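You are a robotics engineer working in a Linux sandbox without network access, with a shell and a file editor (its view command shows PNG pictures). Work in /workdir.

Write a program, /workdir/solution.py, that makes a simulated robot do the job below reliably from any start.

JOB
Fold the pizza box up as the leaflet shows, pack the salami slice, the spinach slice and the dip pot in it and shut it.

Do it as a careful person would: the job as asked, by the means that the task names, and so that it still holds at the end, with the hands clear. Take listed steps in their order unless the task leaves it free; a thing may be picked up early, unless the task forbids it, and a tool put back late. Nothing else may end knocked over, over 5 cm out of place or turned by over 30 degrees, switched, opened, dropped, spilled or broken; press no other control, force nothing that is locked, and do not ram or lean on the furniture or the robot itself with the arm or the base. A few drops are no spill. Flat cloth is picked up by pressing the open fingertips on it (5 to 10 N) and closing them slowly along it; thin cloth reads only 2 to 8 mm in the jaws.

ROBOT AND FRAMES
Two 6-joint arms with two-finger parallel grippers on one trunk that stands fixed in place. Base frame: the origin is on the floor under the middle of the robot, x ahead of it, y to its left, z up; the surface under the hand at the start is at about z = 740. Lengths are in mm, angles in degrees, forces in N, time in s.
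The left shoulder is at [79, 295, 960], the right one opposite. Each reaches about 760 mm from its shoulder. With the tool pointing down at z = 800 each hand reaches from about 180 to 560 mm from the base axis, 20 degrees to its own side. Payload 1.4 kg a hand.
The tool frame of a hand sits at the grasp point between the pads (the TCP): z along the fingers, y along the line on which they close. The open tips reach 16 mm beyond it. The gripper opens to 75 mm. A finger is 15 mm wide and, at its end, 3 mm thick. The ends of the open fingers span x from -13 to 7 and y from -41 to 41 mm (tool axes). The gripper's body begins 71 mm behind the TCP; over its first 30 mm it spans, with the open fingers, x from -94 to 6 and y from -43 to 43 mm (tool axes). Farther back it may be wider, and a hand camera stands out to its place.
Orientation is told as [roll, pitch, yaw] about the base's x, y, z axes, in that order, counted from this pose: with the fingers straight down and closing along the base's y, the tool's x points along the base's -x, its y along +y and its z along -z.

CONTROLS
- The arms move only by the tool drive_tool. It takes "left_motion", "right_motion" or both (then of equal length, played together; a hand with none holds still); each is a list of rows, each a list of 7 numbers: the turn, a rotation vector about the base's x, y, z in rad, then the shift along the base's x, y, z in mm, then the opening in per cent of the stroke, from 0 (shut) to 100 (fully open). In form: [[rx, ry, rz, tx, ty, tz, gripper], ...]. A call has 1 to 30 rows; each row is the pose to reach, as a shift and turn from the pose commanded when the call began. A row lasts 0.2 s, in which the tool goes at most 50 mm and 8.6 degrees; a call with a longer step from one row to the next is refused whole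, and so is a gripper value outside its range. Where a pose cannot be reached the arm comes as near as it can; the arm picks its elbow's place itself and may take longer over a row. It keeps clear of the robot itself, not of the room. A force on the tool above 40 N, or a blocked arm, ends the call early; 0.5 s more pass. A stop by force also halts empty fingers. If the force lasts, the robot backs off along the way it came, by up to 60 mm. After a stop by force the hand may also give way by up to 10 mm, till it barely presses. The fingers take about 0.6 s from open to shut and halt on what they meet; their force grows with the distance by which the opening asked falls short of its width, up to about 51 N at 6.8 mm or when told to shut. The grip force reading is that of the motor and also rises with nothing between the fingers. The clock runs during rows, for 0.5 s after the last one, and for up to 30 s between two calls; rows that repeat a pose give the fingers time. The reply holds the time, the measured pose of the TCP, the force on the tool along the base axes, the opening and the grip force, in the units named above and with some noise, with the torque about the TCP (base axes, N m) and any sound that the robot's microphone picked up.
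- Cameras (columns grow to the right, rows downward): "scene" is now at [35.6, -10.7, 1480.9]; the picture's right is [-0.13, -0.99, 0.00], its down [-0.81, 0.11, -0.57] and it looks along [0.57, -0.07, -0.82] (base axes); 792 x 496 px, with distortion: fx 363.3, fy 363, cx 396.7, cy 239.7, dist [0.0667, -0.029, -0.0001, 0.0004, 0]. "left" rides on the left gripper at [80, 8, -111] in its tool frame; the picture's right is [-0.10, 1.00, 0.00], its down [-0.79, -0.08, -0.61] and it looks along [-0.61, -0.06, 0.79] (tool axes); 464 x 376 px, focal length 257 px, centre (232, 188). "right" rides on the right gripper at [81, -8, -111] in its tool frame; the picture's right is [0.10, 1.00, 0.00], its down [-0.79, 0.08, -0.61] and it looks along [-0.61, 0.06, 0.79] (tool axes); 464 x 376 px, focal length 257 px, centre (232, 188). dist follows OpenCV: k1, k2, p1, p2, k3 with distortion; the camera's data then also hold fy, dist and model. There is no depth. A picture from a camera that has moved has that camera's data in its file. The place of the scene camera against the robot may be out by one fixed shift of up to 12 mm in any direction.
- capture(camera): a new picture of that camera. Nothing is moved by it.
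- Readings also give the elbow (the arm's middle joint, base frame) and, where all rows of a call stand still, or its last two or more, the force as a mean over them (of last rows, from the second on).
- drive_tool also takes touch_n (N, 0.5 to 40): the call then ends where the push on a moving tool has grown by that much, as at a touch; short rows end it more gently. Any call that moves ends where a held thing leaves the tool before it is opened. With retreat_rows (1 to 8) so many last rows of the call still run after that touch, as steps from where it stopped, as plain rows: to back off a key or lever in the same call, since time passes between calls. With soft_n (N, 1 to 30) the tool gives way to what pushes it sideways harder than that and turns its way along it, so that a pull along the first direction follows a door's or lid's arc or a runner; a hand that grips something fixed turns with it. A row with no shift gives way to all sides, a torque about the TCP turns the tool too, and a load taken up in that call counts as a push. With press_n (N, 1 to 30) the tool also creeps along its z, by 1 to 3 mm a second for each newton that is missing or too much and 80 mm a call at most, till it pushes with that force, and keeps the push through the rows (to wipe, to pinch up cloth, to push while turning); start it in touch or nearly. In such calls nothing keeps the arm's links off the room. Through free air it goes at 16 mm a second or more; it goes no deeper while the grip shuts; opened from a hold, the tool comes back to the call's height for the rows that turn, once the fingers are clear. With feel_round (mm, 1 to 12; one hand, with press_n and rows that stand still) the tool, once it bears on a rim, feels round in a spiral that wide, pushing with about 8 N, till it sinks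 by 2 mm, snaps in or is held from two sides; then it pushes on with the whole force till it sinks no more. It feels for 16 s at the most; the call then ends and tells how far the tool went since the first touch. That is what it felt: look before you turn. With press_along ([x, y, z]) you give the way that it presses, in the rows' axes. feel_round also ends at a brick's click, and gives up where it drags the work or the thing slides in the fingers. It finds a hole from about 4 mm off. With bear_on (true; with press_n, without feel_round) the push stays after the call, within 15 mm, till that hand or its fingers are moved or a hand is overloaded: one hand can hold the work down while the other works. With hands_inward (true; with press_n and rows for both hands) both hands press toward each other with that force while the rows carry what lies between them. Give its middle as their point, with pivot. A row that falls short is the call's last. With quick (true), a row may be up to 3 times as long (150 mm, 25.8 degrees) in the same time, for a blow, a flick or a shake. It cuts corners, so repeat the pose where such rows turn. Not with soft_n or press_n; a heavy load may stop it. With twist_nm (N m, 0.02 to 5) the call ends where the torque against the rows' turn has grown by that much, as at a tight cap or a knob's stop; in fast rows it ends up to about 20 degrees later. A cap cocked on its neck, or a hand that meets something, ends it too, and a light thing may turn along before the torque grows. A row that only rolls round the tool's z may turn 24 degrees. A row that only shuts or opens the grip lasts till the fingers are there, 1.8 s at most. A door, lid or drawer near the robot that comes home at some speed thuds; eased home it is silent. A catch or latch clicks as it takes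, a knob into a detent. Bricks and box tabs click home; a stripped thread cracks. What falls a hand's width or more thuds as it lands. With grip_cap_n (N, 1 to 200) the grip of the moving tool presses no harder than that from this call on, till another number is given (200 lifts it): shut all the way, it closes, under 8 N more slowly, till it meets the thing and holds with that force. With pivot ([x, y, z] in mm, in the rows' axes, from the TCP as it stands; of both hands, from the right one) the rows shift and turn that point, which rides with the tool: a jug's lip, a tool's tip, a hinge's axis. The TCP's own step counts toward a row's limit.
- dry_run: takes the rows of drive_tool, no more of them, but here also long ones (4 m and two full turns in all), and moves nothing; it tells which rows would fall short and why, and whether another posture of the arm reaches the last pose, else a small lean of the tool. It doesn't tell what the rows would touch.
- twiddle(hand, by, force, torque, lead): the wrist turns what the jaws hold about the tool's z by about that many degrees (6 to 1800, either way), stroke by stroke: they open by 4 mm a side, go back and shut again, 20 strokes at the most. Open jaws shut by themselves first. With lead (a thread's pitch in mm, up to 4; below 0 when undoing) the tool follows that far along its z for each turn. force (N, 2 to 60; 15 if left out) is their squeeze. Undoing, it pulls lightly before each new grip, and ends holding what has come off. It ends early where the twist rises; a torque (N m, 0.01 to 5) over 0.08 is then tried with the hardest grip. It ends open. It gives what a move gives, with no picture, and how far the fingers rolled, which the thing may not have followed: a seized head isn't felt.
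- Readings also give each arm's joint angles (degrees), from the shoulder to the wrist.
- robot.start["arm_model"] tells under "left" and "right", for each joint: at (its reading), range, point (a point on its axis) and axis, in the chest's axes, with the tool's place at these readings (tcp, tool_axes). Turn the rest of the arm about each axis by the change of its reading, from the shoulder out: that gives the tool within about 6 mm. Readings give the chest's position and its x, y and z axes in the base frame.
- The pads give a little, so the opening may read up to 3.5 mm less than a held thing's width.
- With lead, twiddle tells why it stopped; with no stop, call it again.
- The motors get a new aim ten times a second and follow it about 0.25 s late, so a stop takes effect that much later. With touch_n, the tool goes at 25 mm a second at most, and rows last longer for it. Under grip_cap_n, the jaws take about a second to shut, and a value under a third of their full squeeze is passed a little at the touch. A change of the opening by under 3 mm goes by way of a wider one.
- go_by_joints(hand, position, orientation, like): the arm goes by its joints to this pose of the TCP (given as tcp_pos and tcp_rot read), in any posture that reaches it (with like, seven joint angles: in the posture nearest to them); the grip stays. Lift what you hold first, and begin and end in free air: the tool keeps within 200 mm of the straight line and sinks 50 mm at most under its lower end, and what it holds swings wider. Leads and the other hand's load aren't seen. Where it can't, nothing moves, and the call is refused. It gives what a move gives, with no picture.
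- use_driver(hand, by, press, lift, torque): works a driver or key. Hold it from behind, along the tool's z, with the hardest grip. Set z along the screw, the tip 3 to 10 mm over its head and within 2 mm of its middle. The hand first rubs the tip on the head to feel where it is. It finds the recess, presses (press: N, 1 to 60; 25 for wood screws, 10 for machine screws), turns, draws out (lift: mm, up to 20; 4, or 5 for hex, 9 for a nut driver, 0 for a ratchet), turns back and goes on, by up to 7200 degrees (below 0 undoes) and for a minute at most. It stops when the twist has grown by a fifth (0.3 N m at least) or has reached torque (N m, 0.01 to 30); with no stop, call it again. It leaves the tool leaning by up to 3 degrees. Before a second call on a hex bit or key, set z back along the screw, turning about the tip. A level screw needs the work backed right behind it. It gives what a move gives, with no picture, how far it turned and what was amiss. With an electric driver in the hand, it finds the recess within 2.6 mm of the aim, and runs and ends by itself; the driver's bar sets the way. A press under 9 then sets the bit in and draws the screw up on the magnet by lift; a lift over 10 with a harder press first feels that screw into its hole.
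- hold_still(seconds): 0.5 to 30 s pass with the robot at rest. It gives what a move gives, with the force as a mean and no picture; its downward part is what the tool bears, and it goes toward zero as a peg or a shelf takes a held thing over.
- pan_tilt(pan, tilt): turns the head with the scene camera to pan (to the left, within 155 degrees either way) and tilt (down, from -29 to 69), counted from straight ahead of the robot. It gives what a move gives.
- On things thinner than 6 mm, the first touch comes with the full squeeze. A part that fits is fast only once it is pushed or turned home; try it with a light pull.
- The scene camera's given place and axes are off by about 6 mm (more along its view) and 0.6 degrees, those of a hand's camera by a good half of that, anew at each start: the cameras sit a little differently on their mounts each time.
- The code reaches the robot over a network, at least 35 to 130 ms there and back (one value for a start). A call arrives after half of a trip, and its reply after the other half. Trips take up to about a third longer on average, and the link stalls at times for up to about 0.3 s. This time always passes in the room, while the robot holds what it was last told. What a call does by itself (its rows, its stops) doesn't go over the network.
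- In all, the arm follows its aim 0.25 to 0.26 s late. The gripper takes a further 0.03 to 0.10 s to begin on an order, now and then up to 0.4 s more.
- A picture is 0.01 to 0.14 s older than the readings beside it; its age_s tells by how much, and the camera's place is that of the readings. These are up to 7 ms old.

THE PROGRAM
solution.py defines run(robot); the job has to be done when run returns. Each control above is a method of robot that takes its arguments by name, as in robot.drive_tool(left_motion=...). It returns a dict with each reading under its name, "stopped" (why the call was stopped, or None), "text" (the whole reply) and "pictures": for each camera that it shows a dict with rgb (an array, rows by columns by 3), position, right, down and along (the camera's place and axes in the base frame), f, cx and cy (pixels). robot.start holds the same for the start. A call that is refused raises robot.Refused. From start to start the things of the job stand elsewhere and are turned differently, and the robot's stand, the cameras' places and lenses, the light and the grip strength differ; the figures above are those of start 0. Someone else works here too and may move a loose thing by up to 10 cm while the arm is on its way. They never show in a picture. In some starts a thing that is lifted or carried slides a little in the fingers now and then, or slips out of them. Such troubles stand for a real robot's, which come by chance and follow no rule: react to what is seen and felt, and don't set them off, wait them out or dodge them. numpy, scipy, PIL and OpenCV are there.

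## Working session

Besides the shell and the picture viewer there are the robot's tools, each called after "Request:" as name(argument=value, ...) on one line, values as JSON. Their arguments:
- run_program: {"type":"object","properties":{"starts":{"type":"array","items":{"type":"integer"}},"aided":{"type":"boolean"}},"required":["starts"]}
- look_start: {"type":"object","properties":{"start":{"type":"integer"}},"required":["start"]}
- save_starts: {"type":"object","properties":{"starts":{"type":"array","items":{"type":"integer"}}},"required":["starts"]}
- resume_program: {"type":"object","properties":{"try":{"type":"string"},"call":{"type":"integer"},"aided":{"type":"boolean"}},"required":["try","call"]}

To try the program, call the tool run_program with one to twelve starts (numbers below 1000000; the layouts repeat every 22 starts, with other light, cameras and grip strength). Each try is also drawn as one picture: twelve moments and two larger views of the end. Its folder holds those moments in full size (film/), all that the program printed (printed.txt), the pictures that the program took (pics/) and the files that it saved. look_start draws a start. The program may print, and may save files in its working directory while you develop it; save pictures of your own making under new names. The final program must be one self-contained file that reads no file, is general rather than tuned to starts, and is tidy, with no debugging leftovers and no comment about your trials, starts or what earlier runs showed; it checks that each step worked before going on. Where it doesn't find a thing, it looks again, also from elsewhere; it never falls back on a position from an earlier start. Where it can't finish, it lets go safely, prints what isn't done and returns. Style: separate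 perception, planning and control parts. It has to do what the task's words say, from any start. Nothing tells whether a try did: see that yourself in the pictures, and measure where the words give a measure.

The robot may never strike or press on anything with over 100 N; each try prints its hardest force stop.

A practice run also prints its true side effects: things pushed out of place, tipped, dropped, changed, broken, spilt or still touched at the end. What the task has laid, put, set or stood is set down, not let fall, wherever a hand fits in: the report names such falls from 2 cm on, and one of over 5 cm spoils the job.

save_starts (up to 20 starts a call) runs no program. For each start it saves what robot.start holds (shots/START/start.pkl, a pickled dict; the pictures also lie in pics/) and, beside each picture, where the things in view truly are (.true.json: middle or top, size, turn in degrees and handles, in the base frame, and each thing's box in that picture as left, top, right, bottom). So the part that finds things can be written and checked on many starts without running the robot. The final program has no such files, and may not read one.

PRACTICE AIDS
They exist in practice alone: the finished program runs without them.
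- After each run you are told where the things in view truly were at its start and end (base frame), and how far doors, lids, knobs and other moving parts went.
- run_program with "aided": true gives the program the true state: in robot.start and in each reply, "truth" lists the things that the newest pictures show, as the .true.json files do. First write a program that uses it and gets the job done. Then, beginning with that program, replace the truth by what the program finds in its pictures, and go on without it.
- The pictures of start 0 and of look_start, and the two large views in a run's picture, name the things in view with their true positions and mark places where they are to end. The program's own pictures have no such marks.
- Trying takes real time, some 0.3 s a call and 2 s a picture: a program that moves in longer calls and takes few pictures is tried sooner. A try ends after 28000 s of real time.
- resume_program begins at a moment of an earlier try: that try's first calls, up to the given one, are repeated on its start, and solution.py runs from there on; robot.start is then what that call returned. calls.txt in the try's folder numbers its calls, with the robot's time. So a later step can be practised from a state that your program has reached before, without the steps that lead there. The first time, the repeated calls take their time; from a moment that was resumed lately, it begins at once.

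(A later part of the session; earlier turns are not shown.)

```bash
cd /workdir; cat src/a_geom.py
```

```text
"""Folds a pizza box from its flat blank, packs two slices and a dip pot in it and shuts it.

Parts: geometry and models, perception, planning, control, and the job itself.
Lengths are in mm, angles in degrees, forces in N. Poses are 4 x 4 matrices.
The box frame lies on the table under the middle of the box's floor:
x to the box's right, y toward the lid, z up.
"""
import copy
import itertools
from dataclasses import dataclass, field, replace

import cv2
import numpy as np
from scipy.optimize import least_squares
from scipy.spatial.distance import cdist
from scipy.spatial.transform import Rotation

# =====================================================================================
# Geometry and models
# =====================================================================================

X, Y, UP = np.eye(3)
NOWHERE = np.zeros(3)
HANDS = ("left", "right")
TABLE = 740.0


def sind(angle):
    return np.sin(np.radians(angle))


def cosd(angle):
    return np.cos(np.radians(angle))


def atand(rise, run):
    return np.degrees(np.arctan2(rise, run))


def unit(vector):
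    vector = np.asarray(vector, float)
    return vector / np.linalg.norm(vector, axis=-1, keepdims=True)


def turn(axis, angle):
    """Rotation matrix about an axis; an array of angles gives an array of matrices."""
    cross = np.cross(np.eye(3), unit(axis))
    angle = np.asarray(angle, float)[..., None, None]
    return np.eye(3) + sind(angle) * cross + (1 - cosd(angle)) * (cross @ cross)


def from_vector(degrees):
    return Rotation.from_rotvec(degrees, degrees=True).as_matrix()


def to_vector(matrix):
    return Rotation.from_matrix(matrix).as_rotvec(degrees=True)


def frame(z, x):
    """Axes with the given z, and x as near as may be to the given one."""
    z, x = unit(z), np.asarray(x, float)
    x = unit(x - z * (x @ z))
    return np.column_stack([x, np.cross(z, x), z])


def pose(axes, place):
    axes, place = np.asarray(axes), np.asarray(place)
    result = np.zeros(np.broadcast_shapes(axes.shape[:-2], place.shape[:-1]) + (4, 4))
    result[..., :3, :3], result[..., :3, 3], result[..., 3, 3] = axes, place, 1
    return result


def shift(vector):
    return pose(np.eye(3), vector)


def about(point, axes):
    """A turn about a point."""
    return pose(axes, point - axes @ point)


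def on_table(x, y, yaw, height=0.0):
    return pose(turn(UP, yaw), np.stack(np.broadcast_arrays(x, y, TABLE + height), -1))


def yaw_of(matrix):
    return atand(matrix[..., 1, 0], matrix[..., 0, 0])


def carry(where, points):
    """Points given in a frame, in the axes in which that frame is given."""
    place = where[..., :3, 3]
    return np.asarray(points, float) @ np.swapaxes(where[..., :3, :3], -1, -2) + (
        place if where.ndim == 2 else place[..., None, :])


def grid(*ranges):
    return np.stack(np.meshgrid(*ranges, indexing="ij"), -1).reshape(-1, len(ranges)).astype(float)


def apart(first, second):
    """The distance and the angle between two poses."""
    return np.linalg.norm([(second - first)[:3, 3], to_vector(second[:3, :3] @ first[:3, :3].T)], axis=1)


def between(first, second, share):
    spin = to_vector(second[:3, :3] @ first[:3, :3].T)
    return pose(from_vector(share * spin) @ first[:3, :3], (first + share * (second - first))[:3, 3])


invert = np.linalg.inv
STROKE = 75.0
TIP = shift([0, 0, 16.0])


def other_hand(hand):
    return HANDS[hand == "left"]


def hand_balls(side):
    """Balls that cover a hand: x, y, z from between the fingertips, radius, share of the gap in y."""
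    finger = [(0, 1, -8, 6), (-9, 3, -26, 9), (-4, 6, -50, 11), (-30, 6, -50, 13),
              (-6, 11, -74, 14), (-40, 11, -72, 14), (-78, 11, -76, 15)]
    balls = [(x, s * y, z, r, s / 2) for x, y, z, r in finger for s in (-1, 1)]
    balls += [(x, y, -96, 14, 0) for x in (-84, -44, -5) for y in (-29, 0, 29)]
    balls += [(-44, 0, z, 32, 0) for z in (-128, -160, -192)]
    balls += [(88, 8 * side, -133, 20, 0), (25, 3 * side, -137, 9, 0), (52, 5 * side, -137, 9, 0)]
    return np.array(balls, float)


class Arm:
    """One arm's kinematics. Poses are those of the point between the fingertips."""

    LOW = np.array([-148, -88, 22, -88, 2, -118.0])
    HIGH = np.array([173, 118, 175, 88, 178, 118.0])
    STIFFNESS = np.radians([80, 80, 80, 10, 10, 10.0]) * 1000
    UPPER, FORE, BEND, WRIST = 264.0, 252.24, 13.76, 74.1
    HAND = np.array([43.9, 0, 182.3])
    WEIGHT_AT = np.array([[-44, 0, -130.0]])
    ERROR_SPREADS = np.array([0.45, 0.4, 0.5, 2.7, 1.6, 1.6, 2, 1.5, 1.5, 0.25, 0.2, 0.25, 0.3, 0.3, 0.3])
    STAND_SHIFTS = np.array([[5.1, 1, 4.6, 4, -0.9, -0.3], [1.4, 1.4, -0.2, 0, -2, 0.7], [-1.7, -1.6, -0.2, -0.4, 0.5, 0.1]])

    def __init__(self, name):
        self.name = name
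        self.side = 1.0 if name == "left" else -1.0
        self.base = np.array([60, 300 * self.side, 960.0])
        self.offsets, self.flex, self.stand = np.zeros(6), np.zeros(6), shift(self.base)
        self.shape = hand_balls(self.side)
        self.radii = np.r_[self.shape[:, 3], 33, 33, 30, [37] * 9, 50, [38] * 4]

    def calibrate(self, errors):
        """Takes in how the real arm differs from what its motors tell: six joint offsets, a shift
        and a tilt of its stand (the shift goes with the offsets), and the wrist's sag."""
        self.offsets = errors[:6]
        moved = self.STAND_SHIFTS @ self.offsets * [1, self.side, 1] + errors[6:9] - 2.4 * UP
        self.stand = pose(turn(Y, errors[9] - 1.07), self.base + moved)
        self.flex = np.array([0, 0.13, 0.12, 0.65 + errors[10], 1.1 + errors[11], 0]) / 100

    def chain(self, q):
        """The tip's pose, and a point on each joint's axis and that axis, at joint angles q."""
        q, s = np.asarray(q, float), self.side
        swing = self.stand[:3, :3] @ turn(UP, -s * q[..., 0])
        upper, fore, wrist = (swing @ turn(Y, q[..., 1:k].sum(-1)) for k in (2, 3, 4))
        hand = wrist @ turn(X, -s * (q[..., 4] - 90)) @ turn(UP, -s * q[..., 5])
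        shoulder = self.stand[:3, 3] + 20 * swing[..., 0]
        elbow = shoulder + self.UPPER * upper[..., 2]
        pitch = elbow + fore @ np.array([-60, 0, 245.0])
        yaw = pitch + self.WRIST * wrist[..., 2]
        points = np.stack([self.stand[:3, 3] + 0 * shoulder, shoulder, elbow, pitch, yaw, yaw], -2)
        axes = np.stack([-s * swing[..., 2], *[swing[..., 1]] * 3, -s * wrist[..., 0], -s * hand[..., 2]], -2)
        return pose(hand, yaw + hand @ self.HAND), points, axes

    def forward(self, q):
        return self.chain(q)[0]

    def joints(self, tip):
        """Joint angles for a tip pose; beyond reach the elbow comes out below its range."""
        tip = invert(self.stand) @ tip
        s, axes = self.side, tip[..., :3, :3]
        centre = tip[..., :3, 3] - axes @ self.HAND
        swing = atand(centre[..., 1], centre[..., 0])
        axes = turn(UP, -swing) @ axes
        pitch = atand(axes[..., 0, 2], axes[..., 2, 2]) % 360
        lean = np.degrees(np.arcsin(np.clip(axes[..., 1, 2], -1, 1)))
        axes = turn(X, lean) @ turn(Y, -pitch) @ axes
        roll = atand(axes[..., 1, 0], axes[..., 0, 0])
        out = np.hypot(centre[..., 0], centre[..., 1]) - 20 - self.WRIST * sind(pitch)
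        rise = centre[..., 2] - self.WRIST * cosd(pitch)
        stretch = (out ** 2 + rise ** 2 - self.UPPER ** 2 - self.FORE ** 2) / (2 * self.UPPER * self.FORE)
        bend = np.degrees(np.arccos(np.clip(stretch, -1, 1)))
        lift = atand(out, rise) - atand(self.FORE * sind(bend), self.UPPER + self.FORE * cosd(bend))
        elbow = bend + self.BEND - 40 * np.maximum(stretch - 1, 0)
        return np.stack([-s * swing, lift, elbow, pitch - lift - elbow, 90 + s * lean, -s * roll], -1)

    def slack(self, q):
        """Degrees left to the nearest end of a joint's range."""
        return np.minimum(q - self.LOW, self.HIGH - q).min(-1)

    def aim(self, q, force=NOWHERE, point=NOWHERE):
        """The angles to ask of the motors so that the soft joints stand at q and exert a force at a point."""
        tip, points, axes = self.chain(q)
        sag = -self.flex * np.cross(axes, carry(tip, self.WEIGHT_AT) - points)[..., 2]
        levers = np.cross(axes, point[..., None, :] - points)
        return q - self.offsets - sag + (levers * force[..., None, :]).sum(-1) / self.STIFFNESS

    def from_motors(self, angles):
        q = angles + self.offsets
        return q + angles - self.aim(q)

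    def balls(self, q, gap):
        """Middles of the balls (of size self.radii) that cover the hand and the arm."""
        tip, points, axes = self.chain(q)
        local = self.shape[:, :3] + np.asarray(gap, float)[..., None, None] * self.shape[:, 4:] * Y
        hand = local @ np.swapaxes(tip[..., :3, :3], -1, -2) + tip[..., None, :3, 3]
        shoulder, elbow, pitch, yaw = (points[..., k, :] for k in (1, 2, 3, 4))
        rest = [yaw + self.side * d * axes[..., 4, :] for d in (45, 75, 0)]
        rest += [pitch + d * axes[..., 3, :] for d in (-12, 12)]
        rest += [pitch + t * (elbow - pitch) for t in np.linspace(0.13, 1, 8)]
        rest += [elbow + t * (shoulder - elbow) for t in (0.14, 0.28, 0.41, 0.53)]
        return np.concatenate([hand, np.stack(rest, -2)], -2)


ARMS = {name: Arm(name) for name in HANDS}
IDEAL_ARMS = {name: Arm(name) for name in HANDS}
BEAM = np.array([[-65, -405, 798], [160, 405, 893.0]])
CARD = 3.0
BOARD = np.array([140, 250, 10.0])
FOODS = {"salami slice": np.array([50, 112, 20.0]), "spinach slice": np.array([50, 112, 20.0]),
         "dip pot": np.array([51, 51, 24.0])}
LEAFLET_FACE = turn(X, -20) @ UP


class Panel:
    """A convex panel of the flat blank: its crease's middle, the way out from it, and its outline."""

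    def __init__(self, parent, crease, out, outline):
        self.parent = parent
        self.crease, self.out = np.array([*crease, CARD / 2]), np.array([*out, 0.0])
        self.axis = np.cross(self.out, UP)
        self.corners = np.array([(x, y, CARD / 2) for x, y in outline])
        self.length = ((self.corners - self.crease) @ self.out).max()
        edges = np.roll(self.corners, -1, 0) - self.corners
        self.middles = self.corners + edges / 2
        self.normals = np.vstack([unit(np.cross(edges, UP)), UP, -UP])
        self.levels = np.r_[(self.normals[:-2] * self.corners).sum(1), CARD, 0]
        self.cut = np.zeros(len(self.levels), bool)
        counts = (np.linalg.norm(edges, axis=1) / 4).astype(int)
        edge = np.repeat(np.arange(len(edges)), counts)
        shares = np.concatenate([(np.arange(count) + 0.5) / count for count in counts])
        self.rim, self.rim_way = self.corners[edge] + shares[:, None] * edges[edge], unit(edges[edge])

    def outside(self, points):
        """About how far points lie outside the panel."""
        return (points @ self.normals.T - self.levels).max(-1)

    def meet(self, eye, rays):
        """How far along each ray it meets the panel, and whether it meets a brown cut edge there."""
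        speeds = self.normals @ rays.T + 1e-9
        depths = (self.levels - self.normals @ eye)[:, None] / speeds
        entries = np.where(speeds < 0, depths, -np.inf)
        entry = entries.max(0)
        hit = (entry > 0) & (entry < np.where(speeds > 0, depths, np.inf).min(0))
        return np.where(hit, entry, np.inf), self.cut[entries.argmax(0)]


def blank():
    def whole(*half):
        return [*half, *((-x, y) for x, y in half[::-1])]

    panels = {
        "floor": Panel("", (0, 0), (1, 0), whole((91.5, -96.5), (91.5, 96.5))),
        "front wall": Panel("floor", (0, -96.5), (0, -1), whole((93, -145.5), (93, -96.5))),
        "wall top": Panel("front wall", (0, -145.5), (0, -1), whole((89, -152.5), (89, -145.5))),
        "inner wall": Panel("wall top", (0, -152.5), (0, -1), whole((86, -199.5), (89, -152.5))),
        "back wall": Panel("floor", (0, 96.5), (0, 1), whole((91.5, 96.5), (91.5, 145.5))),
        "lid": Panel("back wall", (0, 145.5), (0, 1), whole((87, 145.5), (87, 329))),
        "lid flap": Panel("lid", (0, 329), (0, 1), whole((82, 329), (71, 369))),
    }
    for name, s in (("right", 1), ("left", -1)):
        def mirror(*points):
            return [(s * x, y) for x, y in points][::s]

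        side = name + " side"
        panels[side] = Panel("floor", (s * 91.5, 0), (s, 0), mirror(
            (91.5, -93.5), (141, -93.5), (141, 93.5), (91.5, 93.5)))
        panels[name + " front ear"] = Panel(side, (s * 116, -93.5), (0, -1), mirror(
            (94, -93.5), (94, -153.5), (128, -153.5), (139.3, -133), (139.3, -93.5)))
        panels[name + " back ear"] = Panel(side, (s * 116, 93.5), (0, 1), mirror(
            (94, 93.5), (139.3, 93.5), (139.3, 128), (128, 148.5), (94, 148.5)))
        panels[name + " lid wing"] = Panel("lid", (s * 87, 250), (s, 0), mirror(
            (87, 148), (100, 154), (112, 167), (121, 181), (128, 196), (128, 308), (87, 322)))
        panels[name + " tab"] = Panel("inner wall", (s * 50, -199.5), (0, -1), mirror(
            (33, -199.5), (33, -202.3), (68, -202.3), (68, -199.5)))
    for name, panel in panels.items():
        joined = [other for key, other in panels.items() if other.parent == name or key == panel.parent]
        beyond = panel.middles + 0.4 * panel.normals[:-2]
        panel.cut[:-2] = np.min([other.outside(beyond) for other in joined], 0) > 0
    return panels


PANELS = blank()


@dataclass
class Box:
    """Where the box lies and how far each crease is folded."""
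    where: np.ndarray
    angles: dict = field(default_factory=lambda: dict.fromkeys(PANELS, 0.0))

    def folded(self, angles):
        return Box(self.where, {**self.angles, **angles})

    def frames(self):
        """For each panel, the move from its place in the flat blank to its place in the box frame."""
        frames = {"": np.eye(4)}
        for name, panel in PANELS.items():
            frames[name] = frames[panel.parent]
            if self.angles[name]:
                frames[name] = frames[name] @ about(panel.crease, turn(panel.axis, self.angles[name]))
        del frames[""]
        return frames

    def cloud(self, names=PANELS):
        """Points on the rims of panels, in the box frame."""
        frames = self.frames()
        return np.vstack([carry(frames[name], PANELS[name].rim[::3]) for name in names])

    def meet(self, eye, rays, names=PANELS):
        """How far along each ray (box frame) it meets the box, and whether it shows a white face there."""
        frames = self.frames()
        nearest, white = np.full(len(rays), np.inf), np.zeros(len(rays), bool)
        for name in names:
            depth, cut = PANELS[name].meet(carry(invert(frames[name]), eye), rays @ frames[name][:3, :3])
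            white, nearest = np.where(depth < nearest, ~cut, white), np.minimum(depth, nearest)
        return nearest, white
```

```bash
cd /workdir; cat src/c_plan.py
```

```text
# =====================================================================================
# Planning
# =====================================================================================

@dataclass
class Key:
    """A moment of a hand's way: where a fingertip is (finger -1 or 1 along the tool's y,
    0 for the middle), the tool's axes, the gap, the force that this tip exerts,
    and by how much the jaws are told to close beyond the gap."""
    point: np.ndarray
    axes: np.ndarray
    gap: float
    force: np.ndarray = field(default_factory=NOWHERE.copy)
    finger: int = 0
    squeeze: float = 0.0

    def tip(self):
        return pose(self.axes, self.point - self.axes[:, 1] * self.finger * self.gap / 2)

    def placed(self, where):
        axes = where[:3, :3]
        return replace(self, point=carry(where, self.point), axes=axes @ self.axes, force=axes @ self.force)

    def moved(self, by, **changes):
        return replace(self, point=self.point + by, **changes)

    def but(self, **changes):
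        return replace(self, **changes)

    def idle(self, above=0.0):
        return self.moved(above * UP, force=NOWHERE)

    def touchdown(self):
        """Comes down softly before the force builds up."""
        return [self.idle(2), self.idle(-2), self.idle(-3), *(self.but(force=self.force * t) for t in (0.25, 0.55, 1))]


class Flap:
    """How one hand folds up a panel whose neighbour lies flat on the table, in the box frame.

    The inner fingertip pins the neighbour down like the point of a compass. The outer finger takes
    the panel's edge along as the jaws close and the hand leans over. `slide` picks the place along
    the crease, `facing` the side of the camera and `tilt` a slant along the crease."""

    def __init__(self, name, facing, tilt, slide, lean=40.0):
        panel = PANELS[name]
        self.out, self.axis, self.length = panel.out, panel.axis, panel.length
        self.origin = panel.crease + slide * self.axis
        self.upright = frame(-UP * cosd(tilt) - facing * self.axis * sind(tilt), facing * self.axis)
        self.inner = -int(np.sign(self.upright[:, 1] @ self.out))
        self.stiff = name.endswith("side")
        self.lean, self.press = lean, 22.0 if self.stiff else 18.0

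    def key(self, inset, lean, gap, down=0.0, inward=0.0, squeeze=0.0):
        """The inner tip on the card, `inset` inside the crease."""
        point = self.origin - inset * self.out + (CARD / 2 + 3 * sind(max(lean, 0))) * UP
        return Key(point, turn(self.axis, lean) @ self.upright, gap, -down * UP - inward * self.out, self.inner, squeeze)

    def hover(self):
        return self.key(18, 0, STROKE).moved(85 * UP)

    def straddle(self):
        """The inner tip by the crease and the outer tip on the table beyond the flat panel's edge."""
        return self.key(6, -4, self.length + 11)

    def crimp(self):
        """Stages, each with its grip force, that squeeze the flat panel's edge and lift it by friction."""
        def keys(*leans):
            return [self.key(1, lean, self.length, 17, np.interp(lean, [-3, -1, 15, 30], [0, 3, 3, 0]), STROKE)
                    for lean in leans]

        press = self.straddle().but(force=-17 * UP).touchdown()
        rise = keys(7, 9, 11, 13, 16, *np.arange(20, self.lean + 1, 4))
        stages = [press, keys(*[-3] * 5), keys(-1), keys(1), keys(3, 5), rise]
        return list(zip(stages, (8, 8, 17, 18, 21, 23) if self.stiff else (8, 8, 14, 14, 11, 11)))

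    def reach(self, angle):
        """The jaws astride the panel that rests at `angle`."""
        return self.key(min(44, STROKE - 5 - self.length * cosd(angle)), -2, STROKE)

    def stroke(self, first, last):
        """Takes the panel from its rest on to `last`, or as far as it goes before its edge would have to slip."""
        inset = min(44, STROKE - 5 - self.length * cosd(first)) - 2
        by_edge, by_face, lean, depth = [], [], -2.0, None
        for angle in np.linspace(first, last, int((last - first) / 6) + 2):
            across, rise = inset + self.length * cosd(angle), self.length * sind(angle) - CARD
            depth = depth or rise * cosd(lean) - across * sind(lean)
            rolling = atand(rise, across) - np.degrees(np.arcsin(min(depth / np.hypot(across, rise), 1)))
            if rolling > self.lean + 1 and angle < self.lean + 62:
                break
            lean = min(max(lean, rolling, (angle - 80) / 40 * self.lean), self.lean)
            gap = across * cosd(lean) + rise * sind(lean) - 2
            if gap < 1:
                break
            if angle > lean + 90:
                gap = (inset * sind(angle) + CARD * cosd(angle)) / sind(angle - lean)
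            squeeze = np.interp(angle, [50, 70, 110], [14, 8, 1.5])
            (by_edge if angle < 105 else by_face).append(self.key(inset, lean, gap, self.press, 0, squeeze))
        touch = self.reach(first).but(force=-self.press * UP).touchdown()
        return [(touch + by_edge[:1] * 3 + by_edge, 9 if self.stiff else 7)] + [(by_face, 18)] * bool(by_face)

    def release(self, stroke):
        """Lets the panel spring back while the inner tip still holds the box."""
        last = stroke[-1]
        inset = (self.origin - last.point) @ self.out
        wide = min(inset + self.length + 8, STROKE)
        keys = [self.key(inset, *stage) for stage in np.linspace([self.lean, last.gap + 5, -last.force[2]], [0, wide, 8], 9)]
        return keys + [keys[-1].idle(), keys[-1].idle(15), keys[-1].idle(60), self.hover()]

    def outline(self):
        stroke = self.stroke(60, 160)[-1][0]
        return [self.hover(), self.straddle().but(force=-17 * UP), self.key(44, 0, STROKE, self.press),
                self.key(1, self.lean, self.length, 17), self.key(18, self.lean, 60, self.press, 3), stroke[2], stroke[-1]]


class Roll(Flap):
    """Pushes the front wall up by the inner wall's raised edge, rolls that over the ears and pinches the two."""

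    def __init__(self, facing, tilt, slide, raised):
        super().__init__("front wall", facing, tilt, slide)
        self.come = [self.at(-122, 70, -24, 0), self.at(-120, 8, -24, 0)]
        self.up = [self.at(-116, 0, -24, 0, 0, -1), self.at(-102, 0, -24, 0, 2, 0)]
        for wall in np.linspace(0, 78, 14):
            lean = np.interp(wall, [30, 78], [-24, -15])
            edge = self.section(wall, min(wall, 6), max(raised, 16 + min(wall, 14)), 47)
            self.up.append(self.at(*(edge - 11 * self.way(90 + lean) - 7 * self.way(180 + lean)), lean, 0,
                                   np.interp(wall, [0, 40, 78], [5, 3.5, 3]), np.interp(wall, [0, 15, 70], [0, 1.5, 0])))
        self.over = []
        for bend in np.linspace(38, 140, 14):
            top = np.interp(bend, [38, 74, 180], [7, 16, 90])
            tip = self.section(84, top, bend - top, 37) - np.interp(bend, [35, 90], [4, 1.5]) * self.way(174 + bend)
            lever = tip - self.section(84, top, 0, 0)
            torques = [280, np.interp(bend - top, [16, 46, 140], [0, 240, 420])]
            force = np.linalg.solve([[tip[1], -tip[0]], [lever[1], -lever[0]]], torques)
            gap = max(0, tip[0] + np.interp(bend, [35, 100], [-25, 24]))
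            self.over.append(self.at(*tip, np.interp(bend, [35, 100], [-15, 0]), gap, *force))
        for t in np.linspace(0, 1, 9)[1:]:
            place = tip + ([8.5, 17] - tip) * [t, min(1, 1.5 * t)]
            self.over.append(self.at(*place, 0, gap + (10 - gap) * t, force[0] * (1 - t), -6))
        self.pinch = [self.astride(25, 10, 0, -6).but(squeeze=STROKE)] * 2
        self.seat = [*[self.astride(28, 16, 3, 0)] * 3, *(self.astride(height, 16, 3, -10) for height in (25, 20, 15, 12)),
                     *[self.astride(12, 10, 3, -6)] * 5]
        self.leave = [self.astride(12, 9), *[self.astride(14, 40)] * 3, self.astride(80, 40)]

    @staticmethod
    def way(angle):
        return np.array([-cosd(angle), sind(angle)])

    def section(self, wall, top, inner, along):
        """The inset and height of a point on the inner wall."""
        return 49 * self.way(wall) + 7 * self.way(wall + top) + along * self.way(wall + top + inner)

    def at(self, inset, height, lean, gap, inward=0.0, upward=0.0):
        return self.key(inset, lean, gap, -upward, inward).but(point=self.origin - inset * self.out + height * UP)

    def astride(self, height, gap, inward=0.0, upward=0.0):
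        return self.at(3.5, height, 0, gap, inward, upward).but(finger=0)

    def outline(self):
        return [self.come[0], *self.up[::5], *self.over[4::4], self.leave[-1], self.seat[-1]]


def pointing(heading, tilt, roll):
    """Tool axes: fingers down, slanted by `tilt` toward `heading`; at no roll the camera trails."""
    return turn(UP, heading) @ turn(Y, -tilt) @ np.diag([-1.0, 1, -1]) @ turn(UP, roll)


class Ear:
    """The hand pinches an ear from above and turns about its crease, which keeps the side wall steady."""

    RADIUS, HEIGHT, SIDE = 33.0, 29.0, 84.0

    def __init__(self, name, facing, tilt, first, last):
        self.first, self.last = first, last
        sx, sy = np.sign(PANELS[name].crease[:2])
        self.root = pose(turn(Y, sx * (90 - self.SIDE)), [91.5 * sx, 93.5 * sy, CARD / 2])
        self.sense, self.ahead = sx * sy, sy * Y
        self.upright = frame(self.ahead * sind(tilt) - UP * cosd(tilt), facing * self.ahead)
        self.radius = self.RADIUS + 4 * facing

    def key(self, angle, gap=None):
        key = Key(self.radius * self.ahead + self.HEIGHT * UP, self.upright, gap or CARD, squeeze=0 if gap else STROKE)
        return key.placed(self.root @ pose(turn(UP, self.sense * angle), NOWHERE))

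    def hover(self):
        return self.key(self.first, 36).idle(50)

    def reach(self):
        return [self.key(self.first, gap) for gap in (36, 36, 24, 12)]

    def fold(self, first, last):
        return [self.key(angle) for angle in np.linspace(first, last, int(abs(last - first) / 7) + 2)]

    def leave(self):
        """Goes back with the ear to about its rest before opening."""
        rest = 0.66 * (self.last - 16)
        keys = [self.key(rest, gap) for gap in (8, 16, 24, 32, 32)]
        return self.fold(self.last, rest + 4) + keys + [keys[-1].idle(50)]

    def outline(self):
        return [self.hover(), *self.fold(self.first, self.last)[:-1:4], self.key(self.last), self.leave()[-1]]


def sweep(key, stations, steps=4):
    """Keys made from values that run evenly from station to station."""
    return [key(*values) for a, b in zip(stations, stations[1:]) for values in np.linspace(a, b, steps + 1)[1:]]


def backward(angle):
    """The direction that rises by `angle` from the way in which the flat lid lies."""
    return cosd(angle) * Y + sind(angle) * UP


def lid_crease(wall):
    return PANELS["back wall"].crease + 49 * backward(wall)


class Raise:
    """Shut fingers wedge under the lid's end, run down the lid to its crease and push the stiff back wall up."""

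    def __init__(self, facing, tilt):
        self.upright = Flap("back wall", facing, tilt, 0).upright
        behind = self.key(0, 0, 222, -7, -42)
        self.come = [behind.idle(60), behind]
        self.lift = sweep(self.key, [(0, 0, 215, -2, -42, 0, 0), (0, 0, 187, -1, -42, 0, 2), (0, 12, 186, 1, -42, 0, 2),
                                     (0, 30, 168, 3, -42, 0, 0), (0, 45, 150, 3, -48, 0, 0), (0, 62, 130, 3, -52, 0, 0),
                                     (0, 62, 9, 3, -52, 1, 0)])
        self.push = sweep(self.key, [(0, 62, 9, 3, -52, 4), (25, 50, 9, 3, -52, 6), (55, 45, 7, 3, -52, 6), (84, 42, 3, 3, -35, 6)])
        self.leave = sweep(self.key, [(84, 42, 3, 3, -35, 3), (35, 40, 5, 3, -52, 0)])
        self.leave += [self.leave[-1].moved(by) for by in ([0, 30, -15], [0, 90, 0], [0, 130, 90])]

    def key(self, wall, lid, along, off, lean, push=0.0, forward=0.0):
        """The fingertips `along` the lid from its crease and `off` its middle plane."""
        outward = backward(wall + lid - 90)
        return Key(lid_crease(wall) + along * backward(wall + lid) + off * outward, turn(X, lean) @ self.upright, 0,
                   -push * outward - forward * Y)

    def outline(self):
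        return [*self.come, *self.lift[11::4], *self.push[3::4], self.leave[-1]]


class Shut:
    """The fingers' slanted edges push the back wall upright, then roll over its top so that the hand lowers the lid."""

    def __init__(self, tilt):
        self.tilt = tilt
        near = self.key(34, 42, 0, 0, 6)
        self.come = [near.moved([0, 80, 80]), near.moved([0, 40, 5])]
        self.lower = [near, *sweep(self.key, [(36, 42, 0, 0), (65, 55, 4, 1), (90, 80, 7, 3), (90, 98, 7, 5), (87, 98, 0, 0)])]
        self.enter = sweep(self.key, [(87, 98, 0, 0), (87, 113, 0, 2)])
        self.home = sweep(self.key, [(87, 113, 0, 2), (87, 126, 0, 5)])
        self.leave = sweep(self.key, [(87, 126, 0, 0, 1.5), (87, 100, 0, 0, 1.5), (87, 90, 0, 0, 30)], 6)
        self.leave.append(self.leave[-1].idle(60))

    def key(self, wall, slope, forward, down, off=CARD / 2):
        axes = frame(X * sind(self.tilt) - backward(slope) * cosd(self.tilt), backward(slope - 90))
        corner = lid_crease(wall) + backward(wall) + off * backward(wall - 90)
        return Key(corner + axes @ [9, 0, 10], axes, 0, -forward * Y - down * UP)

    def outline(self):
        return [self.come[0], *self.lower[:13:4], self.enter[-1], self.leave[-1], self.home[-1]]

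    @staticmethod
    def stops():
        """Ways for the other hand to keep the box from sliding ahead."""
        return [Key(np.array([0, -103, 38.0]), turn(X, lean) @ Flap("front wall", facing, tilt, 0).upright, 0)
                for facing in (1, -1) for tilt in range(-30, 31, 10) for lean in (48, 56)]

    @staticmethod
    def tuck(stop):
        """From its stop, that hand presses the lid's flap in, follows it down, and backs off."""
        def keys(force, *places):
            return [stop.but(point=np.array([0.0, y, z]), force=force * Y) for y, z in places]

        return (keys(0, (-125, 45), (-125, 90), (-95, 90)) + keys(2, (-78, 90)),
                keys(2, (-82, 84), (-82, 77), (-82, 70), (-82, 63)), keys(0, (-100, 66), (-150, 100)))


def box_distance(points, low, high):
    outside = np.maximum(low - points, points - high)
    return np.linalg.norm(np.maximum(outside, 0), axis=-1) + np.minimum(outside.max(-1), 0)


def clearance(middles, radii, obstacles):
    """The least distance from each set of balls to obstacles given as rows of x, y, z and radius."""
    if not len(obstacles):
        return np.full(middles.shape[:-2], np.inf)
    distances = (cdist(middles.reshape(-1, 3), obstacles[:, :3]) - obstacles[:, 3]).min(1)
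    return (distances.reshape(middles.shape[:-1]) - radii).min(-1)


def obstacles_of(middles, radii=0.0):
    return np.concatenate([middles, (middles[..., 0] * 0 + radii)[..., None]], -1).reshape(-1, 4)


def postures(arm, keys, where):
    """Joint angles, motor aims and gaps for keys given in the frame `where` (or in each of many frames)."""
< truncated lines 300-380 >
...s), over / 2)

        def fill(corners):
            legs = []
            for a, b in zip(corners, corners[1:]):
                tips = arm.forward(np.linspace(a, b, 9))
                way = np.linalg.norm(np.diff(tips[:, :3, 3], axis=0), axis=1).max() * 8
                spin = np.linalg.norm(to_vector(tips[1:, :3, :3] @ np.swapaxes(tips[:-1, :3, :3], 1, 2)), axis=1).max() * 8
                legs.append(np.linspace(a, b, int(max(way / 30, spin / 7)) + 2)[1:])
            return np.vstack(legs)

        def raised(q, by):
            return q + np.array([0, -0.6, -0.4, min(1, (80 - q[3]) / by), 0, 0]) * by

        enough = min(8, margins(np.array([start, goal])).min() - 0.5)
        middle = (start + goal) / 2
        detours = [[], [raised(middle, 10)], [raised(start, 12), raised(goal, 12)],
                   [raised(start, 30), raised(goal, 30)], [raised(start, 15), PARKED, raised(goal, 15)]]
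        dice = np.random.default_rng(0)
        detours += [[raised(middle, 20) + dice.normal(0, 20, 6)] for _ in range(60)]
        best = (-np.inf, None)
        for detour in detours:
            way = fill([start, *detour, goal])
            best = max(best, (margins(way).min(), way), key=lambda pair: pair[0])
            if best[0] >= enough:
                break
        return best[1]


PARKED = np.array([0, -20, 100, 70, 90, 0.0])
AMPLE, GOOD, ENOUGH = 10.0, 4.0, 1.5
BEARING = np.array([(-60, -70, 0), (60, -70, 0), (-60, 70, 0), (60, 70, 0), (0, 250, 0.0)])


@dataclass
class Option:
    """One way to do a step: the hand, its move, some keys that outline it, and how unwelcome it is."""
    hand: str
    move: object
    keys: list
    cost: float = 0.0
    holds: tuple = ()
    margin: float = -np.inf

    def score(self, margin=None):
        margin = self.margin if margin is None else margin
        return np.clip(margin, -10, AMPLE) - self.cost - 10 * (margin < GOOD) - 20 * (margin < ENOUGH)


@dataclass
class Task:
    """All ways to do a step. Each help is a choice of keys for the other hand, with the part of the move's
    outline during which it is there. The box takes up `cloud`, and `needs` have to lie on the table."""
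    options: list
    cloud: np.ndarray
    helps: list = ()
    needs: np.ndarray = field(default_factory=BEARING.copy)


def cloud_of(*boxes):
    return np.unique((np.vstack([box.cloud() for box in boxes]) / 2).round() * 2, axis=0)


def standing(*boxes):
    """Points on those parts of the box that stand up from the table, in the box frame."""
    points = cloud_of(*boxes)
    return points[points[:, 2] > 12]


def hand_room(hand, keys, points, first=6):
    """How far the hand, from its ball number `first` on, keeps from points at each key."""
    shape = ARMS[hand].shape[first:]
    middles = np.array([carry(key.tip(), shape[:, :3] + key.gap * shape[:, 4:] * Y) for key in keys])
    return clearance(middles, shape[:, 3], obstacles_of(points))


def clear_of(points, keys):
    return [key for key, room in zip(keys, hand_room("left", keys, points, 0)) if room > 12]


def floor_holds(force, rows, *boxes):
    """Ways for shut fingertips to press on the box's floor, clear of its walls."""
    return clear_of(standing(*boxes), [
        Key(spot, pointing(heading, tilt, roll), 0, -force * UP) for spot in grid((-50, 0, 50), rows, [CARD])
        for heading in range(0, 360, 45) for tilt in (8, 20, 32, 44) for roll in (-90, -45, 0, 45, 90, 180)])


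def options_for(moves, walls=()):
    """Either hand's options from pairs of a move and its cost, leaving out those that touch the walls."""
    options = [Option(hand, move, move.outline(), cost) for move, cost in moves for hand in HANDS]
    return [option for option in options if not len(walls) or hand_room(option.hand, option.keys, walls).min() > 4]


def flap_task(box, name):
    stiff = name.endswith("side")
    slides = [0] if name == "inner wall" else (-50, 0, 50) if stiff else (-25, 0, 25)
    moves = [(Flap(name, facing, tilt, slide, lean), abs(tilt) * 0.4 + abs(slide) * 0.05 + (40 - lean) * 0.4)
             for facing in (1, -1) for tilt in (-16, -8, 0, 8, 16) for slide in slides for lean in (40, 30)[:2 - stiff]]
    panel = PANELS[name]
    beyond = [panel.crease + (panel.length + 3) * panel.out + slide * panel.axis for slide in slides]
    return Task(options_for(moves, standing(box.folded({name: 0}))), cloud_of(box), needs=np.vstack([BEARING, beyond]))


def ear_task(box, name, last):
    """Where no hand can turn far enough at once, a part of the fold will do for a start."""
    first = box.angles[name]
    ends = [(last, 0)] + [(end, 12 - end / 20) for end in (75, 110) if end > 2 * first + 40]
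    moves = [(Ear(name, facing, tilt, first, end), abs(tilt) * 0.2 + cost)
             for facing in (1, -1) for tilt in range(-30, 31, 10) for end, cost in ends]
    holds = floor_holds(12, (-45, 0, 45), *(box.folded({name: angle}) for angle in (0, 90, last)))
    return Task(options_for(moves), cloud_of(box), [(holds, slice(None))])


def roll_task(box):
    moves = [(Roll(facing, tilt, slide, box.angles["inner wall"]), abs(tilt) * 0.15 + abs(slide) * 0.03)
             for facing in (1, -1) for tilt in range(-20, 21, 10) for slide in (-35, 0, 35)]
    holds = floor_holds(16, (15, 40, 65), box, box.folded({"front wall": 84, "wall top": 30, "inner wall": 66}))
    axes = [pointing(heading, tilt, roll) for heading in range(0, 360, 30) for tilt in (8, 16, 24) for roll in range(-180, 180, 15)]
    presses = [Key(np.array([x, -91, 54.0]), each, 0, -25 * UP) for x in (-72, -55, 55, 72) for each in axes if abs(each[0, 0]) < 0.6]
    return Task(options_for(moves), cloud_of(box), [(holds, slice(None)), (presses, slice(-1, None))],
                np.vstack([BEARING, [(-35, -210, 0), (35, -210, 0)]]))


def raise_task(box):
    moves = [(Raise(facing, tilt), abs(tilt) * 0.2) for facing in (1, -1) for tilt in range(-30, 31, 10)]
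    stages = [box.folded({"back wall": wall, "lid": lid}) for wall, lid in ((0, 0), (0, 20), (0, 45), (84, 42))]
    return Task(options_for(moves), cloud_of(*stages), [(floor_holds(14, (-20, 0, 20), stages[-1]), slice(None))])


def shut_task(box):
    moves = [(Shut(tilt), abs(tilt) * 0.2) for tilt in range(-30, 31, 10)]
    return Task(options_for(moves), cloud_of(box), [(Shut.stops(), slice(-1))], BEARING[:4] * 1.4)


def best_hold(room, hand, keys, where, others):
    """The best of the other hand's keys, and its margin."""
    margins = np.minimum(room.margins(hand, keys, where, others), room.margins(hand, [key.idle(70) for key in keys], where))
    best = np.argmax(np.minimum(margins, AMPLE + 2) - [5 * np.hypot(*key.axes[:2, 2]) for key in keys])
    return keys[best], margins[best]


def choose(room, task, where):
    """The best option for the box as it lies, with the other hand's holds."""
    options = [replace(option, margin=room.rate(option.hand, option.keys, where[None])[0]) for option in task.options]
    options.sort(key=Option.score, reverse=True)
    best = replace(options[0], margin=-np.inf)
    for option in options[:10]:
        if option.score() > best.score() and option.margin > 0:
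            arm = ARMS[option.hand]
            for keys, part in task.helps:
                swept = obstacles_of(bulk(arm, *postures(arm, option.keys[part], where)), arm.radii)
                hold, margin = best_hold(room, other_hand(option.hand), keys, where, swept)
                option.holds, option.margin = (*option.holds, hold), min(option.margin, margin)
            best = max(best, option, key=Option.score)
    return best


def slide_path(start, goal):
    return np.array([between(start, goal, share) for share in np.linspace(0, 1, 9)])


def find_station(room, box, task, later):
    """A place for the box at which the task can be done well, and if possible the later ones too."""
    def ratings(task, places):
        return np.max([option.score(room.rate(option.hand, option.keys, places)) for option in task.options], 0)

    places = on_table(*grid(np.arange(270, 600, 20), np.arange(-260, 300, 20), np.arange(0, 360, 10)).T)
    moves = invert(box.where) @ places
    effort = np.hypot(moves[:, 0, 3], moves[:, 1, 3]) / 150 + np.abs(yaw_of(moves)) / 40
    near = np.argsort(effort)[:9000]
    space = room.space(task.cloud[::4], task.needs, places[near])
    free = np.nonzero(space > min(12, np.sort(space)[-60]))[0][:700]
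    places, scores = places[near[free]], np.minimum(space[free], 30) / 6 - effort[near[free]]
    scores += ratings(task, places)
    best = np.argsort(-scores)[:150]
    places, scores = places[best], scores[best]
    for other, weight in zip(later, (0.12, 0.05)):
        scores += weight * (ratings(other, places) - 30 * (room.space(other.cloud[::4], other.needs, places) < 8))
    found = []
    while len(found) < 12 and scores.max() > -100:
        place = places[scores.argmax()]
        way = room.space(box.cloud(), BEARING[:4] / 2, slide_path(box.where, place))
        if way.min() > min(way[0], 0) - 3:
            found.append((choose(room, task, place).margin, place))
            if found[-1][0] > GOOD + 3:
                break
        offsets = invert(place) @ places
        scores[scores.argmax()] = -np.inf
        scores -= 3 * (np.hypot(offsets[:, 0, 3], offsets[:, 1, 3]) + 2 * np.abs(yaw_of(offsets)) < 50)
    return max(found, key=lambda pair: pair[0], default=(-np.inf, None))


def plan_slide(room, box, goal, contents):
    """A hand, its hold on the box, and as much of the way to the goal as it can take the box.
    Two spread fingertips press on the floor, or the jaws pinch a wall that stands."""
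    path = slide_path(box.where, goal)
    presses = [Key(spot, pointing(heading, tilt, 0), 60, -14 * UP) for spot in grid((-45, 0, 45), (-45, 0, 45), [CARD])
               for heading in range(0, 360, 20) for tilt in (-15, 0, 15, 30)]
    keys = clear_of(np.vstack([standing(box), contents]), presses)
    high = box.cloud()[box.cloud()[:, 2] > 60]
    for side in ("left side", "right side"):
        if box.angles["front wall"] > 80:
            flaps = [Flap(side, facing, tilt, slide) for facing in (1, -1) for tilt in range(-24, 25, 12) for slide in (-40, 0, 40)]
            keys += clear_of(high, [Key(flap.origin + 30 * UP, flap.upright, 24, squeeze=STROKE) for flap in flaps])
    choices = []
    for hand in HANDS:
        margins = np.minimum(room.margins(hand, keys, path), room.margins(hand, [key.idle(70) for key in keys], path))
        margins = np.minimum.accumulate(margins)
        for key, column in zip(keys, margins.T):
            count = int((column > GOOD).sum())
            choices.append((8 * count + min(column[count - 1], AMPLE) - 8 * np.hypot(*key.axes[:2, 2]), count, hand, key))
    _, count, hand, key = max(choices, key=lambda choice: choice[0])
    return hand, key, path[:count]


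def block_points(where, size):
    return carry(where, grid(*(np.linspace(-0.5, 0.5, 7) * side for side in size[:2]), [size[2]]))


class Carry:
    """A food is gripped across its width, carried level just over the wall and set down in its place in the box."""

    SLOTS = {"dip pot": [(0, 62)], "slice": [(-42, -18), (42, -18)]}
    HEIGHT = 72.0

    def __init__(self, name, grasp, slot):
        self.grasp, self.slot = grasp, slot
        self.down = grasp.placed(slot)
        self.open = self.down.but(gap=FOODS[name][0] + 8, squeeze=0)

    def outline(self):
        return [self.open, self.open.idle(self.HEIGHT)]

    def way(self, hand, food, box):
        """From over the food to over its place, turning only about the vertical."""
        arm, ends = ARMS[hand], [self.grasp.placed(food), self.down.placed(box)]
        ends = [key.idle(TABLE + self.HEIGHT - key.point[2]) for key in ends]
        keys = []
        for tip in arm.forward(np.linspace(*(arm.joints(key.tip()) for key in ends), 14)):
            spin = tip[:3, :3] @ ends[0].axes.T
            yaw = atand(spin[1, 0] - spin[0, 1], spin[0, 0] + spin[1, 1])
            keys.append(ends[0].but(point=np.r_[tip[:2, 3], TABLE + self.HEIGHT], axes=turn(UP, yaw) @ ends[0].axes))
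        return keys


def pack_task(room, box, name, packed):
    """Grips that reach a food where it lies, each with the free places in the box at which the hand fits."""
    (where, size), round_ = room.things[name], name == "dip pot"
    slots = Carry.SLOTS[name if round_ else "slice"]
    slots = [slot for slot in slots if all(np.hypot(*(other[:2, 3] - slot)) > 42 for other in packed.values())] or slots
    ways = grid(range(0, 360, 15 if round_ else 180), range(-24, 57, 8), (0, -8, 8, -16, 16), [0] if round_ else (0, -15, 15))
    grasps = [Key(np.array([0, along, 3 + 37 * abs(sind(lean)) + 4 * abs(sind(tilt))]),
                  turn(UP, 90 + heading) @ turn(X, lean) @ pointing(0, tilt, 0), size[0], squeeze=STROKE)
              for heading, tilt, lean, along in ways]
    costs, options = np.abs(ways) @ [0, 0.08, 0.3, 0.15], []
    for hand in HANDS:
        margins = np.min([room.around(name).margins(hand, [grasp.idle(above).but(gap=STROKE) for grasp in grasps], where)
                          for above in (0, 60)], 0)
        scores = Option(hand, None, [], costs).score(margins)
        for index in np.argsort(-scores)[:4 if round_ else 12]:
            for slot, yaw in itertools.product(slots, range(0, 360, 20 if round_ else 180)):
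                move = Carry(name, grasps[index], pose(turn(UP, yaw), [*slot, CARD]))
                if margins[index] > ENOUGH and hand_room(hand, [move.open, move.open.idle(35), move.open.idle(70)], standing(box)).min() > 0:
                    options.append(Option(hand, move, move.outline(), AMPLE - scores[index]))
    return Task(options, cloud_of(box), needs=BEARING[:4] * 1.4)


def viewpoint(room, target, earlier, postures_now, obstacles):
    """A hand and its joint angles for a look at a point from afar, from another direction than the earlier looks."""
    ray = unit([-0.36, 0, 0.93])
    keys = [Key(target - axes @ (distance * ray + [80, 0, -127]), axes, STROKE) for distance in (290, 350)
            for heading in range(0, 360, 30) for tilt in (5, 20, 35) for roll in range(0, 360, 30)
            for axes in [pointing(heading, tilt, roll)] if (axes @ ray)[2] < -0.6]
    rays = np.array([key.axes @ ray for key in keys])
    scores = np.zeros(len(keys))
    for view in earlier:
        scores -= 30 * ramp(rays @ unit(target - view.camera[:3, 3]), cosd(45), 1)
    behind = target + rays * (TABLE - target[2] - 40) / rays[:, 2:]
    scores -= 8 * ramp(carry(invert(room.leaflet), behind)[:, 1], -80, 0)
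    choices = []
    for hand, arm in ARMS.items():
        q, aim, gaps = postures(arm, keys, np.eye(4))
        margins = room.margin(arm, q, aim, gaps, obstacles[hand])
        total = scores + 5 * np.minimum(margins, 8) - np.abs(q - postures_now[hand]).max(-1) / 20
        choices.append((total.max(), hand, q[total.argmax()]))
    return max(choices, key=lambda choice: choice[0])[1:]
```

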